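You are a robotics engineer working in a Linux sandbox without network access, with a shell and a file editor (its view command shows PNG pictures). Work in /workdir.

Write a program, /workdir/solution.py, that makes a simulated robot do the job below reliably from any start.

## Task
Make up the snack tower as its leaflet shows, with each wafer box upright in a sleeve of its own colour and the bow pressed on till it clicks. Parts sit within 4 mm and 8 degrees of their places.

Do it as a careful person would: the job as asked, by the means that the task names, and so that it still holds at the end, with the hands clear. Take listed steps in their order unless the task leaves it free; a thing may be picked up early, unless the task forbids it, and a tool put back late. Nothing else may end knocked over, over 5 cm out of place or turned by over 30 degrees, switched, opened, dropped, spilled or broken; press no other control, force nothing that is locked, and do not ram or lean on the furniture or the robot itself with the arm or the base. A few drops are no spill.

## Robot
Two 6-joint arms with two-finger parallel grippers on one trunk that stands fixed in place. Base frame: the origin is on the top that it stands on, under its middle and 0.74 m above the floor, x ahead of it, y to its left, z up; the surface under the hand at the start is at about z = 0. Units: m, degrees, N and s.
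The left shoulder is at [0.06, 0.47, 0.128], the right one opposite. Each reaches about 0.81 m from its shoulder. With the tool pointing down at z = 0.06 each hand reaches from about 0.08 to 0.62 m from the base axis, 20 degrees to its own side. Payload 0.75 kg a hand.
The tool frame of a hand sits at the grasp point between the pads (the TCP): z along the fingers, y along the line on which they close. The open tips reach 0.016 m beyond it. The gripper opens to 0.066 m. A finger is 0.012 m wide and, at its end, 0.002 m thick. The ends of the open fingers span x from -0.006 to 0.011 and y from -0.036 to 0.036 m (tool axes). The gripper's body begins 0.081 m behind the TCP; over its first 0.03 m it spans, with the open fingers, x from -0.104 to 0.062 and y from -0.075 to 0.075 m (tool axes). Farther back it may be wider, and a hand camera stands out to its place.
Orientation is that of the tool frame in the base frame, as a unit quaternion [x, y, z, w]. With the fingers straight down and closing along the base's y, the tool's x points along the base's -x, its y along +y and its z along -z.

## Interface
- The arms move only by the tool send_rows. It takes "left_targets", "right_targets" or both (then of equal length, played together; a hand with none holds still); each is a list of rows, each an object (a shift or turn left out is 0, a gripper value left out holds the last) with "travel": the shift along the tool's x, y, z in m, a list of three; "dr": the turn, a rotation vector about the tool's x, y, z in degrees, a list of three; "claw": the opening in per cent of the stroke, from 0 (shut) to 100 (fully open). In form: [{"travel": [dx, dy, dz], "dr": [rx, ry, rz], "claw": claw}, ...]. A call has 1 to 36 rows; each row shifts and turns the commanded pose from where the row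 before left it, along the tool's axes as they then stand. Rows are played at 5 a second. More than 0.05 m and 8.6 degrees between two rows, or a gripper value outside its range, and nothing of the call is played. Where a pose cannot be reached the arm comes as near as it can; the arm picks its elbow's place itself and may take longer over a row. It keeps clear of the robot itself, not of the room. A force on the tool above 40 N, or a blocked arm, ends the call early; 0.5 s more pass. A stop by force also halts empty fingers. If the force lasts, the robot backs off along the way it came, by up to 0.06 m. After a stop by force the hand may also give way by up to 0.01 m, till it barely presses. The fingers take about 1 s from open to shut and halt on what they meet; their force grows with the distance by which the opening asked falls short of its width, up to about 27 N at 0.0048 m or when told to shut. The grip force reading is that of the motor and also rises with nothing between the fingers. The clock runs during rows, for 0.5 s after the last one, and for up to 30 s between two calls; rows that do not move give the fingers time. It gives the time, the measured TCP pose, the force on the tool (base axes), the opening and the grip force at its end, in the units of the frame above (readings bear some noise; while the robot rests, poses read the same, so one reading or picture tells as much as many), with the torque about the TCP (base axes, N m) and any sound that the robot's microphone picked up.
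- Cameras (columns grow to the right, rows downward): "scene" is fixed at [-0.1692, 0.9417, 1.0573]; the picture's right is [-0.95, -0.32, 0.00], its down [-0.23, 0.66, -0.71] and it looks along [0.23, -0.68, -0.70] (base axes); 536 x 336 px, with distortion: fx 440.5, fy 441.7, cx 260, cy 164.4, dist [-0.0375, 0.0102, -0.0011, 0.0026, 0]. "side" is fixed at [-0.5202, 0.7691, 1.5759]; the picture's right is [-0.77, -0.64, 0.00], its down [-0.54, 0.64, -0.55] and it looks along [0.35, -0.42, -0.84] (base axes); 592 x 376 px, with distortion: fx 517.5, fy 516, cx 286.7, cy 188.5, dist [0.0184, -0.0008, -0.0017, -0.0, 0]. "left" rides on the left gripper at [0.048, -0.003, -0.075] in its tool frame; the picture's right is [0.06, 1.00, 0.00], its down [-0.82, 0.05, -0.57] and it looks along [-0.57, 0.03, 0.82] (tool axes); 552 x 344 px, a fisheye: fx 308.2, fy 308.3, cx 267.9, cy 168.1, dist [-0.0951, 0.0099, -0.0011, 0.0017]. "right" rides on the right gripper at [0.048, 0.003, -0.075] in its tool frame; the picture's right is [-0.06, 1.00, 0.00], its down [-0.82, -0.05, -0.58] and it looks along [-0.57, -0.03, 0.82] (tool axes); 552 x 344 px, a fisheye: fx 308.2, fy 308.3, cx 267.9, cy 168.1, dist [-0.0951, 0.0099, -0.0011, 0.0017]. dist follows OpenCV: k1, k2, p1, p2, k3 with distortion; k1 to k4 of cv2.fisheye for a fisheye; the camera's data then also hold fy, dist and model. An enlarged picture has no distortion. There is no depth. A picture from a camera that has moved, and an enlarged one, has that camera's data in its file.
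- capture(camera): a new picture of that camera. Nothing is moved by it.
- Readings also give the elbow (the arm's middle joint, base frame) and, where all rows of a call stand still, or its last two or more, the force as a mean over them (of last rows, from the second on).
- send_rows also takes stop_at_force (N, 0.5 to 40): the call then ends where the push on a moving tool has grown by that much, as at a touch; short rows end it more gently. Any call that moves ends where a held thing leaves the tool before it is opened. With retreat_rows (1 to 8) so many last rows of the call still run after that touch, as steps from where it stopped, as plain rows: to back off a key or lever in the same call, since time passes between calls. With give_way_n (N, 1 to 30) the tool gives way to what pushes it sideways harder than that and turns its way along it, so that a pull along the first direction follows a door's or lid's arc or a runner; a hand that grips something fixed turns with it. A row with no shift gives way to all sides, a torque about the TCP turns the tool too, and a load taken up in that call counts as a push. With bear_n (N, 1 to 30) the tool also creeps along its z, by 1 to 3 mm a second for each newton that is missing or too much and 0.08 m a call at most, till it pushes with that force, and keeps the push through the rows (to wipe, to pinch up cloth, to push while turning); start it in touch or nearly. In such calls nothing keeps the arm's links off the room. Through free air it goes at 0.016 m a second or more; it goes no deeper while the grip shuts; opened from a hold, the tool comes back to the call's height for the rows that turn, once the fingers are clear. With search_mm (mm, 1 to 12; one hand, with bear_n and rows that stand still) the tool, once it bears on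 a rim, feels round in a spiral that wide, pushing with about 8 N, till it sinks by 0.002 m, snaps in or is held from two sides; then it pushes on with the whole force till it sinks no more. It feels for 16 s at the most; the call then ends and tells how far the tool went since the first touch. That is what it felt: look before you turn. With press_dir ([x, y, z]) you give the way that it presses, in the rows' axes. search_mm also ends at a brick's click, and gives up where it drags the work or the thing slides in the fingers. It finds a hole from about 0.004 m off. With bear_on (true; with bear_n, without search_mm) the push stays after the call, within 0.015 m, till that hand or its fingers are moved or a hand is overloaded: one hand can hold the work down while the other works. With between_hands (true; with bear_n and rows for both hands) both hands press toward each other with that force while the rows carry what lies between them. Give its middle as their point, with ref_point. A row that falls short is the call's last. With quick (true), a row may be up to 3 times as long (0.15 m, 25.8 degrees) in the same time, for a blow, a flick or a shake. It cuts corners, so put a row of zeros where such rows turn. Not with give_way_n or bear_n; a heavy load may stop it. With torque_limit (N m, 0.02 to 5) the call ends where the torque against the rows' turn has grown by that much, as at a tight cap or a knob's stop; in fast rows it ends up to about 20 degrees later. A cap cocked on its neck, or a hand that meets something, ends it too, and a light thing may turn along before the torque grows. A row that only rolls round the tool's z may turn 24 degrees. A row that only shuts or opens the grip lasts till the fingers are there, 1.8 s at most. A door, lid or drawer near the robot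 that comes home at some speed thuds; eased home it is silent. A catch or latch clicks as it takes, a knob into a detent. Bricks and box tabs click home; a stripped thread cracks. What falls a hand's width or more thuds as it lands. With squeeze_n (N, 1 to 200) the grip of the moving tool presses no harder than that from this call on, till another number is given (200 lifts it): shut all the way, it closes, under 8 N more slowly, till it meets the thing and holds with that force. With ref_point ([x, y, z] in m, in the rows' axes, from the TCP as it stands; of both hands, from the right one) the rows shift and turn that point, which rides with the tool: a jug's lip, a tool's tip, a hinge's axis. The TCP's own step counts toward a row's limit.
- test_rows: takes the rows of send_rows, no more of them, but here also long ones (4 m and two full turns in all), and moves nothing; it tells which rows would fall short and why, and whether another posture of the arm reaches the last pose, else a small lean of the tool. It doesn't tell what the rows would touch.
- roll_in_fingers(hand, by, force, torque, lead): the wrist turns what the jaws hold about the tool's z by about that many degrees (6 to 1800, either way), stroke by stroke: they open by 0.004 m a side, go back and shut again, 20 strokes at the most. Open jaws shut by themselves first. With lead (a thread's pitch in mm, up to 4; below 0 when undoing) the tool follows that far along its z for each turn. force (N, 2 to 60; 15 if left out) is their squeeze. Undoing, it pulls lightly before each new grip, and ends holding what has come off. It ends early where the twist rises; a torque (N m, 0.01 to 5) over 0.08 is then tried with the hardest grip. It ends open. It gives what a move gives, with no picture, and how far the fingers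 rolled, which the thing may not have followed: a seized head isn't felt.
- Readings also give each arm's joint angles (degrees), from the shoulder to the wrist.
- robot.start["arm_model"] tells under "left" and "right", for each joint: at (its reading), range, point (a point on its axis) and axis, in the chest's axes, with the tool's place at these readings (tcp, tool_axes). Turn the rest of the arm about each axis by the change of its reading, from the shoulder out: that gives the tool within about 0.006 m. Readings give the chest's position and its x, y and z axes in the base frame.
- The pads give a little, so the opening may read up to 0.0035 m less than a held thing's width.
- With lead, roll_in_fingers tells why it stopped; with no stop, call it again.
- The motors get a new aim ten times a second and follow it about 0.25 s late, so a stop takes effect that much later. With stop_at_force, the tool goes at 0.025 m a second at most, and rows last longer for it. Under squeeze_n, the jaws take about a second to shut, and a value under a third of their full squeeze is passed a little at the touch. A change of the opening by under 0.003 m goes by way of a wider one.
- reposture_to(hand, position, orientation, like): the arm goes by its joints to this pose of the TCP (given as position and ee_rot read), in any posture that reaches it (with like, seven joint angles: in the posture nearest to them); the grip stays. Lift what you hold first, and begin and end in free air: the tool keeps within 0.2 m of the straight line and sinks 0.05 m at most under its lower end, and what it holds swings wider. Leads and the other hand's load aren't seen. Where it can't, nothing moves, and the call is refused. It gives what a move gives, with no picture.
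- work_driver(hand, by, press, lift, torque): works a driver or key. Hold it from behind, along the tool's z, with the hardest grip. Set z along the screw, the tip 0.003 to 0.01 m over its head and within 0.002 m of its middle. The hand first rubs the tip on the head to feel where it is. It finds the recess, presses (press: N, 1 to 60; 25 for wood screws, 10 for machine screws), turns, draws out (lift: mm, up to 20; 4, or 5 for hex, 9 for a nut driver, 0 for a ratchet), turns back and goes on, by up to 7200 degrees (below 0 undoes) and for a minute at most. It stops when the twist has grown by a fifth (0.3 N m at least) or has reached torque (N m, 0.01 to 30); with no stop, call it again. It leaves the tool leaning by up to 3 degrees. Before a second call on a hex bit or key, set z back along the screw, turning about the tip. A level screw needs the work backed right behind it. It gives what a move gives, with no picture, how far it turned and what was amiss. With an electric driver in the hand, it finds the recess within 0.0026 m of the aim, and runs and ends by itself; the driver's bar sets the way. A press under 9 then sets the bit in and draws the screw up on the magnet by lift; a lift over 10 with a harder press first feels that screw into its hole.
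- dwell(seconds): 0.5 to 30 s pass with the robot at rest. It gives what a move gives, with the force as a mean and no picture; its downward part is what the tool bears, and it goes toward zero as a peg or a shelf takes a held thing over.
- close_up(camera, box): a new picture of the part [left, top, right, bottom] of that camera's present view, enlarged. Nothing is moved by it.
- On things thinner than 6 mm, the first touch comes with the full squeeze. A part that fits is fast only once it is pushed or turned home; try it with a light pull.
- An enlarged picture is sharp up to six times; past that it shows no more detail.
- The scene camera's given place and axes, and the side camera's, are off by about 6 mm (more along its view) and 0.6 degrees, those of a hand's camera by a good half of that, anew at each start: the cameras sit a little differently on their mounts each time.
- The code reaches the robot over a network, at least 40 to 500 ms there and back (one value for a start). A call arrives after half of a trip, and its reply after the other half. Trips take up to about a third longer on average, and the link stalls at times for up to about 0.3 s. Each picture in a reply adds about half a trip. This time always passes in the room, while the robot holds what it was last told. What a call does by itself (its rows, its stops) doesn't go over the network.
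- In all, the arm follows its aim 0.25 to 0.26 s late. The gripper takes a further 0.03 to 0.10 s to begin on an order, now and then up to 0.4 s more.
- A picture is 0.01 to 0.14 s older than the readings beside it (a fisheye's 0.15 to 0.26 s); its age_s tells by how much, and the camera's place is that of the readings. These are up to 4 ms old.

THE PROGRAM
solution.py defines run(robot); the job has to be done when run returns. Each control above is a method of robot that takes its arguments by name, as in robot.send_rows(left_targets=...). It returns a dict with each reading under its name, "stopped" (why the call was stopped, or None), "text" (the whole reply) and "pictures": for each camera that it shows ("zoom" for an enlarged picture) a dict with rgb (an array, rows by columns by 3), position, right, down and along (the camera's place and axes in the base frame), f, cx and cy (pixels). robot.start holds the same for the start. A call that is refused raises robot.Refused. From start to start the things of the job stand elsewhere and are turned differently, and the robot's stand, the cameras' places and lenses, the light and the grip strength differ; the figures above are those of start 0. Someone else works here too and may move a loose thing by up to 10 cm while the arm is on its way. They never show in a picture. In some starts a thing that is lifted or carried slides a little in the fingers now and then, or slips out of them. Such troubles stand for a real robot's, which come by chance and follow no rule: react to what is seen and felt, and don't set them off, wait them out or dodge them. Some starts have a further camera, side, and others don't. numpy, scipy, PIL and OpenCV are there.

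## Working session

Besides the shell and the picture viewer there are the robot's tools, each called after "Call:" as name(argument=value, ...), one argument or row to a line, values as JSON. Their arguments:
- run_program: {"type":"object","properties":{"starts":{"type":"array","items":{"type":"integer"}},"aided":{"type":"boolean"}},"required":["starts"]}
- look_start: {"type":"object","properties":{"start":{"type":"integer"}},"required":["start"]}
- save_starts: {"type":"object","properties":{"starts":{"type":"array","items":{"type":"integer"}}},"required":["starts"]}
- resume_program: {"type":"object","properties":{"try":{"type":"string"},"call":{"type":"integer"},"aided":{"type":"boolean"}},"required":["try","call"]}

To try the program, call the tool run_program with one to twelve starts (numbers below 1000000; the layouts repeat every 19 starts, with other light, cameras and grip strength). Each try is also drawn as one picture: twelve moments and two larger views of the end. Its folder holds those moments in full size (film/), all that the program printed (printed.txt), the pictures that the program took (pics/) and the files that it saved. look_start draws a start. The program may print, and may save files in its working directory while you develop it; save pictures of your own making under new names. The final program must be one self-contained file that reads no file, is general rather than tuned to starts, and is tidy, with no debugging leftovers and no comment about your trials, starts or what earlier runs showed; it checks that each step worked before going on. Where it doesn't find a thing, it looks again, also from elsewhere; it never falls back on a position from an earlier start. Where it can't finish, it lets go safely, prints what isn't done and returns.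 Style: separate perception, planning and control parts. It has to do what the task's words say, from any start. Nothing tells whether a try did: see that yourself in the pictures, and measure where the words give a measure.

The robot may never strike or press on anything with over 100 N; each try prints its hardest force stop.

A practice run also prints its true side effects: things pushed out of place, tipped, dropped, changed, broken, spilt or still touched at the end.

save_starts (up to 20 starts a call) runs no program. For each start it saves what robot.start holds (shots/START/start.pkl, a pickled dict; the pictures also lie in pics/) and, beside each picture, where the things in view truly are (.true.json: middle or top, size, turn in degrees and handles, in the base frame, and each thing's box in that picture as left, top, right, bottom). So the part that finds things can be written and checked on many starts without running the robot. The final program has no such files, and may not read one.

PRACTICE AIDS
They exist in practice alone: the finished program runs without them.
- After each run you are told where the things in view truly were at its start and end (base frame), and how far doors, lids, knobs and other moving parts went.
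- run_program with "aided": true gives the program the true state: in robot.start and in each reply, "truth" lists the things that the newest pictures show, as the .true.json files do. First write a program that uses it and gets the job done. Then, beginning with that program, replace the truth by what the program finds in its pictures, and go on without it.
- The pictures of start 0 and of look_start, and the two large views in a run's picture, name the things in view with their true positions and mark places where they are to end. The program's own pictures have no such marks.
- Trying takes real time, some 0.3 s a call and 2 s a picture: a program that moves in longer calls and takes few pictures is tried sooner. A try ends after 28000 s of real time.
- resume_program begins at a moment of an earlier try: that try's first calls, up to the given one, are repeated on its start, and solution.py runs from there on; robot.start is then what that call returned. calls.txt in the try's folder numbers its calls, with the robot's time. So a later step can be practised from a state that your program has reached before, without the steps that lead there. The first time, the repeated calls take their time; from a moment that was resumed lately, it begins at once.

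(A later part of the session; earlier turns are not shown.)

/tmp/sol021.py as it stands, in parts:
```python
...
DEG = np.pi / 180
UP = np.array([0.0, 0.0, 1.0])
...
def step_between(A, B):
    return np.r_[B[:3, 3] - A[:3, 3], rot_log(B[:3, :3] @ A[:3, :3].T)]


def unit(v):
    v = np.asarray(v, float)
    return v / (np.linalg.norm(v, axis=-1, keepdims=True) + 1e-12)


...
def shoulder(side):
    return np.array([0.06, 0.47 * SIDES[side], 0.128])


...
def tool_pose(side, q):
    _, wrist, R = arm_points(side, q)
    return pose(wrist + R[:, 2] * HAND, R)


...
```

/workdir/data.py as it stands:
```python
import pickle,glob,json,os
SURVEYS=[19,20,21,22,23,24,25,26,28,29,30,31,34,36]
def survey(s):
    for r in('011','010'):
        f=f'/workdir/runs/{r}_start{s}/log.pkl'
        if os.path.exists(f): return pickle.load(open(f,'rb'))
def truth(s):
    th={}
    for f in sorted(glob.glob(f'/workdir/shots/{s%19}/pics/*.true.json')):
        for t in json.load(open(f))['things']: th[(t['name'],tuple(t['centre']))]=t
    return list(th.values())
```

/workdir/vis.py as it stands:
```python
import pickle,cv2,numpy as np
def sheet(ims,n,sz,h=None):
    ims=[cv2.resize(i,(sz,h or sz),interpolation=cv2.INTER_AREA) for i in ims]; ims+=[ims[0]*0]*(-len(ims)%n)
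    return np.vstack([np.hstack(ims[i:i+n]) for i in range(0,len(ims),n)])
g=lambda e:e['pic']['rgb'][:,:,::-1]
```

Call:
run_program(
  starts=[4],
)

```text
start 4: the program ran to its end; ended at 166 s after 134 calls; force stops 0; side effects: none; picture: runs/023_start4/film.png
truly, at the start (base frame, m): tower base middle [0.188, -0.007, 0.073], turned -103.0 degrees; wafer box middle [0.257, 0.269, 0.057], turned -155.0 degrees; wafer box middle [0.351, -0.008, 0.057], turned 99.0 degrees; wafer box middle [0.162, 0.157, 0.057], turned 80.0 degrees; wafer box middle [0.338, 0.22, 0.057], turned 58.0 degrees; wafer box middle [0.396, -0.117, 0.057], turned -154.0 degrees; wafer box middle [0.446, 0.175, 0.057], turned 79.0 degrees; upper tier middle [0.364, -0.26, 0.046], turned -90.0 degrees; sweet tube middle [0.078, -0.18, 0.038], turned 117.0 degrees; sweet tube middle [0.076, -0.269, 0.038], turned -66.0 degrees; sweet tube middle [0.415, -0.066, 0.047], turned -68.0 degrees; sweet tube middle [0.118, -0.359, 0.038], turned -166.0 degrees; ribbon bow middle [0.267, 0.155, 0.033], turned 12.0 degrees; tower kit board middle [0.309, -0.035, 0.011], turned -90.0 degrees; tower leaflet middle [0.579, -0.026, 0.133], turned -91.0 degrees; yellow duster middle [0.365, 0.435, 0.014]
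truly, at the end (base frame, m): tower base middle [0.188, -0.007, 0.073], turned -103.0 degrees; wafer box middle [0.257, 0.269, 0.057], turned -155.0 degrees; wafer box middle [0.351, -0.008, 0.057], turned 99.0 degrees; wafer box middle [0.162, 0.157, 0.057], turned 80.0 degrees; wafer box middle [0.338, 0.22, 0.057], turned 58.0 degrees; wafer box middle [0.396, -0.117, 0.057], turned -154.0 degrees; wafer box middle [0.446, 0.175, 0.057], turned 79.0 degrees; upper tier middle [0.364, -0.26, 0.046], turned -90.0 degrees; sweet tube middle [0.078, -0.18, 0.038], turned 117.0 degrees; sweet tube middle [0.076, -0.269, 0.038], turned -66.0 degrees; sweet tube middle [0.415, -0.066, 0.047], turned -68.0 degrees; sweet tube middle [0.118, -0.359, 0.038], turned -166.0 degrees; ribbon bow middle [0.267, 0.155, 0.033], turned 12.0 degrees; tower kit board middle [0.309, -0.035, 0.011], turned -90.0 degrees; red dishcloth middle [0.398, -0.514, 0.019]; tower leaflet middle [0.579, -0.026, 0.133], turned -91.0 degrees
```

```bash
cd /workdir && python3 - <<'EOF'
exec(open('/workdir/dev.py').read())
L=pickle.load(open(sorted(glob.glob('runs/*_start4/log.pkl'))[-1],'rb'))
T0,r0=L[0][1],L[0][2]; rad=unit((T0[:3,3]-shoulder('left'))*[1,1,0]); side=np.cross(UP,rad); R0=tool_pose('left',r0)
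def c(A,B): s=step_between(A,B); return '%5.1f %5.1f %5.2f'%(s[:3]@rad*1e3,s[2]*1e3,s[3:]@side/DEG)
for tag,T,r,F,M,el in L: print(tag[:3],c(T0,T),'|',c(R0,tool_pose('left',r)),'|','%5.2f %5.2f %5.2f'%tuple(((r-r0)/DEG)[[1,2,4]]),'| %.0f %.0f'%(np.dot(F,rad),F[2]))
EOF
```

```text
sti   0.0   0.0  0.00 |   0.0   0.0  0.00 |  0.00  0.00  0.00 | -9 -4
sti   0.0   0.0  0.00 |   0.1   0.2 -0.02 |  0.02 -0.06  0.03 | -8 -4
sti   0.0   0.0  0.00 |   0.3   0.5 -0.08 |  0.03 -0.12  0.02 | -7 -3
sti   0.0   0.0  0.00 |   0.2   0.7 -0.06 |  0.02 -0.16  0.08 | -6 -3
sti   0.0   0.0  0.00 |   0.3   0.8 -0.05 |  0.04 -0.21  0.12 | -5 -2
rad   0.6   0.0  0.00 |   0.4   0.9 -0.07 |  0.07 -0.28  0.14 | -8 -3
rad   1.2   0.0  0.00 |   1.2   4.8 -0.38 |  0.12 -1.07  0.57 | -12 -5
rad   1.8   0.0  0.00 |   1.3   4.8 -0.40 |  0.13 -1.08  0.56 | -8 -1
rad   2.4   0.0  0.00 |   2.1   4.3 -0.42 |  0.29 -1.26  0.54 | -8 -2
rad   3.0   0.0  0.00 |   3.2   3.6 -0.38 |  0.60 -1.64  0.65 | -12 -4
rad   3.6   0.0  0.00 |   3.2   3.7 -0.35 |  0.63 -1.71  0.73 | -11 -4
rad   4.2   0.0  0.00 |   3.7   4.0 -0.31 |  0.83 -2.09  0.95 | -13 -5
rad   4.8   0.0  0.00 |   3.9   4.4 -0.37 |  0.83 -2.17  0.96 | -11 -5
rad   5.4   0.0  0.00 |   4.4   3.6 -0.33 |  0.97 -2.26  0.96 | -12 -5
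rad   6.0   0.0  0.00 |   4.5   3.7 -0.34 |  1.00 -2.32  0.98 | -11 -4
rad   6.6   0.0  0.00 |   5.3   4.2 -0.41 |  1.18 -2.70  1.12 | -12 -5
rad   7.2   0.0  0.00 |   5.8   3.7 -0.35 |  1.36 -2.92  1.21 | -13 -4
rad   6.6   0.0  0.00 |   5.8   3.8 -0.36 |  1.35 -2.92  1.20 | -10 -4
rad   6.0   0.0  0.00 |   6.0   3.9 -0.37 |  1.38 -2.98  1.23 | -3 -1
rad   5.4   0.0  0.00 |   5.9   3.8 -0.36 |  1.39 -2.98  1.23 | -3 0
rad   4.8   0.0  0.00 |   5.5   3.0 -0.23 |  1.37 -2.81  1.21 | 5 4
rad   4.2   0.0  0.00 |   5.5   2.7 -0.18 |  1.39 -2.79  1.22 | 5 3
rad   3.6   0.0  0.00 |   5.4   2.4 -0.16 |  1.38 -2.73  1.18 | 6 3
rad   3.0   0.0  0.00 |   4.4  -0.8  0.25 |  1.39 -2.17  1.03 | 7 4
rad   2.4   0.0  0.00 |   4.3  -1.0  0.29 |  1.40 -2.15  1.05 | 7 4
rad   1.8   0.0  0.00 |   4.2  -1.2  0.32 |  1.38 -2.08  1.03 | 7 2
rad   1.2   0.0  0.00 |   4.3  -1.3  0.31 |  1.40 -2.09  1.01 | 6 3
rad   0.6   0.0  0.00 |   4.0  -4.1  0.45 |  1.37 -1.52  0.60 | 10 4
rad   0.0   0.0  0.00 |   3.3  -5.8  0.69 |  1.35 -1.19  0.53 | 10 5
rad  -0.6   0.0  0.00 |   2.9  -8.2  0.87 |  1.35 -0.75  0.27 | 10 4
rad  -1.2   0.0  0.00 |   2.6  -8.6  0.91 |  1.30 -0.59  0.21 | 12 4
rad  -1.8   0.0  0.00 |   1.5 -10.5  1.25 |  1.27 -0.22  0.20 | 14 5
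rad  -2.4   0.0  0.00 |   1.3 -10.4  1.27 |  1.25 -0.20  0.22 | 12 3
rad  -3.0   0.0  0.00 |  -0.2 -12.9  1.47 |  0.99  0.69 -0.20 | 14 3
rad  -3.6   0.0  0.00 |  -0.3 -12.8  1.49 |  0.96  0.71 -0.18 | 13 3
rad  -3.0   0.0  0.00 |  -0.5 -12.6  1.46 |  0.90  0.78 -0.22 | 5 -2
rad  -2.4   0.0  0.00 |  -0.3 -12.0  1.38 |  0.88  0.69 -0.20 | 7 1
rad  -1.8   0.0  0.00 |  -0.4 -11.6  1.35 |  0.84  0.69 -0.18 | -4 -4
rad  -1.2   0.0  0.00 |   0.5  -8.7  0.98 |  0.80  0.24 -0.06 | -5 -4
rad  -0.6   0.0  0.00 |   0.5  -7.1  0.90 |  0.76  0.01  0.13 | -5 -4
rad   0.0   0.0  0.00 |   1.3  -5.3  0.64 |  0.77 -0.33  0.19 | -7 -4
pit   0.0   0.0  0.10 |   1.4  -4.9  0.59 |  0.77 -0.40  0.22 | -1 -2
pit   0.0   0.0  0.20 |   1.3  -4.5  0.55 |  0.74 -0.41  0.22 | -4 -0
pit   0.0   0.0  0.30 |   0.5  -2.0  0.73 |  0.75 -0.93  0.90 | -9 -4
pit   0.0   0.0  0.40 |   0.7  -1.6  0.66 |  0.75 -1.01  0.92 | -8 -6
pit   0.0   0.0  0.50 |   0.6  -1.2  0.63 |  0.72 -1.02  0.93 | -3 -3
pit   0.0   0.0  0.60 |   0.8  -1.1  0.62 |  0.74 -1.08  0.95 | 2 0
pit   0.0   0.0  0.70 |   0.4  -1.4  0.73 |  0.73 -1.02  1.02 | -5 -3
pit   0.0   0.0  0.80 |   0.1  -1.3  0.82 |  0.75 -1.08  1.14 | -4 -3
pit   0.0   0.0  0.90 |  -0.5  -1.2  0.99 |  0.74 -1.09  1.34 | -9 -6
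pit   0.0   0.0  1.00 |  -0.4  -0.9  0.97 |  0.77 -1.21  1.41 | -9 -4
pit   0.0   0.0  1.10 |  -0.2  -0.7  0.93 |  0.80 -1.28  1.42 | -6 -3
pit   0.0   0.0  1.20 |  -0.6   2.4  0.89 |  0.75 -1.79  1.93 | -12 -3
pit   0.0   0.0  1.30 |  -0.4   2.6  0.85 |  0.77 -1.87  1.95 | -9 -3
pit   0.0   0.0  1.40 |  -0.3   2.7  0.85 |  0.79 -1.92  1.98 | -8 -3
pit   0.0   0.0  1.30 |  -0.2   2.8  0.85 |  0.84 -2.01  2.03 | -9 -4
pit   0.0   0.0  1.20 |  -0.1   2.8  0.84 |  0.84 -2.02  2.01 | -6 -2
pit   0.0   0.0  1.10 |   0.1   2.7  0.80 |  0.87 -2.05  1.97 | -7 -2
pit   0.0   0.0  1.00 |   0.1   3.0  0.83 |  0.89 -2.13  2.07 | -11 -6
pit   0.0   0.0  0.90 |   0.3   3.2  0.79 |  0.91 -2.21  2.09 | -10 -4
pit   0.0   0.0  0.80 |   1.2   1.7  0.55 |  0.90 -1.88  1.52 | -4 -0
pit   0.0   0.0  0.70 |   1.2   1.8  0.57 |  0.90 -1.90  1.56 | -4 -2
pit   0.0   0.0  0.60 |   1.2   1.8  0.58 |  0.93 -1.94  1.60 | -5 -1
pit   0.0   0.0  0.50 |   1.3   1.8  0.60 |  0.96 -1.99  1.63 | -4 -2
pit   0.0   0.0  0.40 |   1.8   0.2  0.51 |  0.97 -1.69  1.23 | 8 4
pit   0.0   0.0  0.30 |   1.8  -0.1  0.49 |  0.94 -1.59  1.14 | 7 4
pit   0.0   0.0  0.20 |   2.1  -2.9  0.52 |  0.96 -1.08  0.64 | 9 5
pit   0.0   0.0  0.10 |   2.0  -3.1  0.54 |  0.94 -1.02  0.61 | 8 4
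pit   0.0   0.0 -0.00 |   1.9  -3.2  0.54 |  0.90 -0.93  0.57 | 7 3
pit   0.0   0.0 -0.10 |   2.5  -6.4  0.43 |  0.89 -0.28 -0.17 | 11 4
pit   0.0   0.0 -0.20 |   2.0  -8.3  0.63 |  0.88  0.07 -0.32 | 11 3
pit   0.0   0.0 -0.30 |   1.8  -8.4  0.67 |  0.88  0.09 -0.30 | 10 3
pit   0.0   0.0 -0.40 |   1.7  -8.4  0.68 |  0.84  0.15 -0.32 | 10 3
pit   0.0   0.0 -0.50 |   1.7  -8.2  0.61 |  0.79  0.21 -0.39 | -1 -3
pit   0.0   0.0 -0.60 |   2.6  -7.8  0.33 |  0.78  0.17 -0.62 | 8 3
pit   0.0   0.0 -0.70 |   2.9  -7.6  0.19 |  0.75  0.21 -0.77 | 10 2
pit   0.0   0.0 -0.80 |   2.8  -7.6  0.19 |  0.72  0.26 -0.79 | 9 3
pit   0.0   0.0 -0.70 |   2.8  -7.6  0.18 |  0.70  0.29 -0.81 | 8 2
pit   0.0   0.0 -0.60 |   2.1  -9.2  0.37 |  0.65  0.65 -0.93 | 12 5
pit   0.0   0.0 -0.50 |   1.9  -9.2  0.38 |  0.62  0.71 -0.94 | 11 3
pit   0.0   0.0 -0.40 |   1.8  -9.1  0.38 |  0.58  0.75 -0.95 | 8 2
pit   0.0   0.0 -0.30 |   1.7  -9.0  0.39 |  0.57  0.75 -0.93 | 6 1
pit   0.0   0.0 -0.20 |   1.6  -8.7  0.37 |  0.53  0.75 -0.91 | 1 -1
pit   0.0   0.0 -0.10 |   0.4  -6.5  0.65 |  0.54  0.29 -0.18 | -6 -5
pit   0.0   0.0  0.00 |   0.6  -5.3  0.55 |  0.53  0.09 -0.07 | -7 -5
ver   0.0  -2.0  0.00 |   1.1  -5.0  0.40 |  0.52  0.07 -0.18 | 5 2
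ver   0.0  -4.0  0.00 |   1.8  -5.0  0.18 |  0.51  0.11 -0.44 | 8 4
ver   0.0  -6.0  0.00 |   2.0  -8.4  0.24 |  0.53  0.72 -1.00 | 9 3
ver   0.0  -8.0  0.00 |   2.0 -11.2  0.27 |  0.51  1.28 -1.52 | 9 3
ver   0.0 -10.0  0.00 |   2.1 -12.6  0.26 |  0.49  1.58 -1.81 | 9 4
ver   0.0 -12.0  0.00 |   2.1 -15.0  0.27 |  0.46  2.09 -2.29 | 9 2
ver   0.0 -14.0  0.00 |   2.1 -16.9  0.32 |  0.48  2.42 -2.57 | 8 4
ver   0.0 -16.0  0.00 |   2.5 -18.1  0.24 |  0.47  2.68 -2.91 | 9 3
ver   0.0 -18.0  0.00 |   2.5 -20.7  0.26 |  0.46  3.19 -3.39 | 8 4
ver   0.0 -20.0  0.00 |   2.3 -21.7  0.30 |  0.43  3.42 -3.55 | 7 3
ver   0.0 -22.0  0.00 |   2.6 -23.4  0.22 |  0.42  3.78 -3.98 | 8 3
ver   0.0 -24.0  0.00 |   2.0 -28.4  0.44 |  0.43  4.69 -4.68 | 10 3
ver   0.0 -22.0  0.00 |   1.9 -28.5  0.45 |  0.41  4.72 -4.69 | 1 -0
ver   0.0 -20.0  0.00 |   1.3 -25.8  0.59 |  0.41  4.19 -4.01 | -7 -5
ver   0.0 -18.0  0.00 |   1.2 -24.6  0.60 |  0.39  4.00 -3.79 | -7 -5
ver   0.0 -16.0  0.00 |   1.2 -22.1  0.57 |  0.38  3.54 -3.35 | -7 -5
ver   0.0 -14.0  0.00 |   0.6 -21.3  0.69 |  0.36  3.40 -3.08 | -6 -4
ver   0.0 -12.0  0.00 |   0.5 -17.8  0.64 |  0.34  2.78 -2.48 | -4 -4
ver   0.0 -10.0  0.00 |   0.8 -15.4  0.52 |  0.35  2.32 -2.15 | -7 -4
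ver   0.0  -8.0  0.00 |   0.3 -13.8  0.63 |  0.33  2.03 -1.73 | -6 -5
ver   0.0  -6.0  0.00 |   0.1 -13.0  0.68 |  0.34  1.85 -1.52 | -5 -4
ver   0.0  -4.0  0.00 |  -0.3 -10.5  0.67 |  0.27  1.49 -1.09 | -5 -5
ver   0.0  -2.0  0.00 |   0.0  -6.4  0.46 |  0.27  0.74 -0.55 | -4 -4
ver   0.0   0.0  0.00 |   0.4  -2.6  0.27 |  0.29 -0.01 -0.01 | -9 -5
ver   0.0   2.0  0.00 |  -0.1  -2.1  0.39 |  0.28 -0.10  0.21 | -8 -5
ver   0.0   4.0  0.00 |  -0.4   0.9  0.40 |  0.29 -0.70  0.81 | -9 -5
ver   0.0   6.0  0.00 |  -0.2   5.0  0.17 |  0.26 -1.41  1.32 | -10 -6
ver   0.0   8.0  0.00 |  -0.7   5.9  0.28 |  0.27 -1.61  1.61 | -9 -5
ver   0.0  10.0  0.00 |  -0.2  10.1 -0.01 |  0.28 -2.40  2.11 | -10 -6
ver   0.0  12.0  0.00 |  -0.2  14.6 -0.21 |  0.28 -3.25  2.76 | -12 -6
ver   0.0  14.0  0.00 |  -0.1  17.5 -0.37 |  0.27 -3.78  3.13 | -12 -5
ver   0.0  16.0  0.00 |  -0.4  20.3 -0.43 |  0.27 -4.31  3.61 | -12 -5
ver   0.0  14.0  0.00 |   0.4  20.4 -0.58 |  0.34 -4.43  3.50 | -3 0
ver   0.0  12.0  0.00 |   0.7  20.2 -0.65 |  0.37 -4.42  3.40 | 0 2
ver   0.0  10.0  0.00 |   1.2  16.6 -0.62 |  0.35 -3.70  2.73 | 5 4
ver   0.0   8.0  0.00 |   1.6  13.4 -0.55 |  0.40 -3.18  2.22 | 4 4
ver   0.0   6.0  0.00 |   1.4   8.0 -0.25 |  0.41 -2.18  1.52 | 5 5
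ver   0.0   4.0  0.00 |   1.9   7.5 -0.37 |  0.42 -2.09  1.30 | 5 4
ver   0.0   2.0  0.00 |   1.4   1.5  0.03 |  0.45 -1.02  0.61 | 7 4
ver   0.0   0.0  0.00 |   2.2   1.2 -0.19 |  0.44 -0.94  0.30 | 7 4
```

```bash
cd /workdir; wc -l src/*.py; cat build.sh
```

```text
   124 src/a_geometry.py
   179 src/b_kit.py
   104 src/c_robot.py
   278 src/d_vision.py
   117 src/e_calibration.py
   224 src/f_finding.py
   403 src/g_planning.py
   135 src/h_arm.py
   182 src/i_world.py
   466 src/j_job.py
  2212 total
#!/bin/bash
# usage: build.sh [STEPS] [RESUME]  -> solution.py (dev harness)
cd /workdir; cat src/[a-y]_*.py exp/main.py > solution.py; echo "STEPS=${1:-0}; RESUME=${2:-None}" >> solution.py; python3 -m py_compile solution.py && wc -l solution.py
```

```bash
cd /workdir; cat src/h_arm.py
```

```text
# ======================================================================
# Control: one arm, with its sag and the play in its joints
# ======================================================================

FRICTION = np.radians([0.25, 0.9, 0.6, 0.25, 0.25, 0.25])
AT_REST = np.radians([0.05, 0.07, 0.08, 0.15, 0.12, 0.35])
LEFT_ALONE = np.radians([0.17, 0.14, 0.14, 0.22, 0.15, 0.4])
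STILL = {"travel": [0.0, 0.0, 0.0]}


def rows_along(poses):
    """Rows that take the commanded pose through these poses."""
    steps = [inverse(a) @ b for a, b in zip(poses, poses[1:])]
    return [{"travel": T[:3, 3].tolist(), "dr": np.degrees(rot_log(T[:3, :3])).tolist()} for T in steps]


class Arm:
    """Moves one arm. Paths are given in true joint angles; `aim` is what the robot was last told."""

    def __init__(self, robot, side, sounds):
        self.robot, self.side, self.sounds = robot, side, sounds
        self.take(robot.start)
        self.eye = HandEye(side, inverse(tool_pose(side, self.read)) @ camera_pose(robot.start["pictures"][side]))
        self.aim, self.trim, self.load = self.read, np.zeros((2, 6)), None

    def take(self, reply):
        """Keeps the readings; the TCP's position reads finer than the joint angles and refines them."""
        mirror = -SIDES[self.side]
        q = np.radians(reply[f"{self.side}_joint angles"])[[0, 1, 3, 4, 5, 6]] * [mirror, 1, 1, mirror, 1, mirror]
        at = tool_pose(self.side, q)[:3, 3]
        J = np.array([tool_pose(self.side, q + d)[:3, 3] - at for d in 1e-5 * np.eye(6)]).T / 1e-5
        self.read = q + J.T @ np.linalg.solve(J @ J.T + 0.1 ** 2 * np.eye(3), reply[f"{self.side}_position"] - at)
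        self.opening = reply[f"{self.side}_gripper_width"]
        self.sounds.add(str(reply.get("heard")))

    @property
    def clicked(self):
        return any("snap" in sound or "click" in sound for sound in self.sounds)

    @property
    def joints(self):
        return self.read + self.eye.offsets

    @property
    def tool(self):
        return tool_pose(self.side, self.joints)

    def lead(self, q, way):
        """How far the aim must lie from the joints for them to stand at q, arriving in the given directions."""
        reach = np.hypot(*(arm_points(self.side, q)[1] - shoulder(self.side))[:2])
        sag = np.radians([0, 2.9 * reach, 0.35, 0, 0, 0])
        return way * FRICTION - sag + self.trim[0] * (1 - way) / 2 + self.trim[1] * (1 + way) / 2

    def send(self, rows, **options):
        try:
            reply = self.robot.send_rows(**{f"{self.side}_targets": rows}, **options)
        except self.robot.Refused as refusal:
            raise Trouble(f"the {self.side} arm refused a move: {refusal}") from refusal
        self.take(reply)
        if reply["stopped"]:
            self.aim = self.read
            raise Trouble(f"the {self.side} arm stopped: {reply['stopped']}")

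    def follow(self, path, free=True):
        """Goes through a list of joint angles; in free air it learns from where the joints come to rest."""
        aims, last = [self.aim], self.read
        for q in np.array(path) - self.eye.offsets:
            way = np.sign(q - last) * (np.abs(q - last) > (AT_REST if free else LEFT_ALONE))
            last = np.where(way, q, last)
            aims += joint_steps(self.side, aims[-1], last + self.lead(last, way), 0.048, 8.3 * DEG)
        rows = rows_along([tool_pose(self.side, aim) for aim in aims]) + [STILL] * (2 if len(aims) > 4 else 1)
        for first in range(0, len(rows), 36):
            self.send(rows[first:first + 36])
        self.aim = aims[-1]
        error = self.aim - self.read - self.lead(self.read, way)
        if free and np.abs(error).max() < 2 * DEG:
            self.trim = np.clip(self.trim + error * (0.1 * np.abs(way) + 0.35 * np.array([way < 0, way > 0])), -DEG, DEG)

    def relax(self):
        """Takes back the push on whatever the hand has met."""
        self.follow([self.joints], free=False)

    def settle(self, goal, tip=(0, 0, 0), tolerance=0.001, tries=8):
        """Repeats small moves till a point of the tool lies over its place."""
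        for attempt in range(tries):
            miss = apply(self.tool, tip) - apply(goal, tip)
            if norm(miss[:2]) < tolerance and abs(miss[2]) < 0.0025 and norm(step_between(self.tool, goal)[3:]) < DEG:
                return
            if attempt > 1 and norm(miss) > 0.01:
                self.rise(0.03)
                raise Trouble(f"the {self.side} hand is held up")
            self.follow(straight(self.side, self.tool, goal))

    def lower(self, height, step, beyond=0.0, lag=0.0045):
        """Goes straight down to a height step by step, till it is there, clicks or is held up; gives what is left."""
        start = self.tool
        depth = start[2, 3] - height + beyond
        self.sounds.clear()
        for down in np.linspace(0, depth, int(abs(depth) / step) + 2)[1:]:
            self.follow([joints_for(self.side, shifted(start, -UP * down))], free=False)
            if self.clicked or self.tool[2, 3] - (start[2, 3] - down) > lag:
                break
        return self.tool[2, 3] - height

    def rise(self, height):
        """Goes straight up, by that height or as far as it reaches."""
        path = straight(self.side, self.tool, shifted(self.tool, UP * height), 0.008)
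        self.follow([q for q in path if q[2] > LOWEST[2] - 6 * DEG] or [self.joints], free=False)

    def set_fingers(self, opening, **options):
        self.send([{**STILL, "claw": float(100 * min(1, opening / STROKE))}, STILL], **options)

    def synchronise(self, q):
        """Goes to q by a call that also sets the robot's own aim, which a stop leaves unknown."""
        T = tool_pose(self.side, q)
        try:
            self.take(self.robot.reposture_to(hand=self.side, position=T[:3, 3].tolist(),
                                              orientation=Rotation.from_matrix(T[:3, :3]).as_quat().tolist()))
        except self.robot.Refused:
            return
        self.aim, self.trim = q, np.zeros((2, 6))

    def shoot(self):
        reply = self.robot.capture(camera=self.side)
        self.sounds.add(str(reply.get("heard")))
        return Shot(reply["pictures"][self.side], self.read, self.opening)

    def look(self):
        return self.eye.view(self.shoot())

    @property
    def solids(self):
        return arm_solids(self.side, self.joints, self.opening)
```

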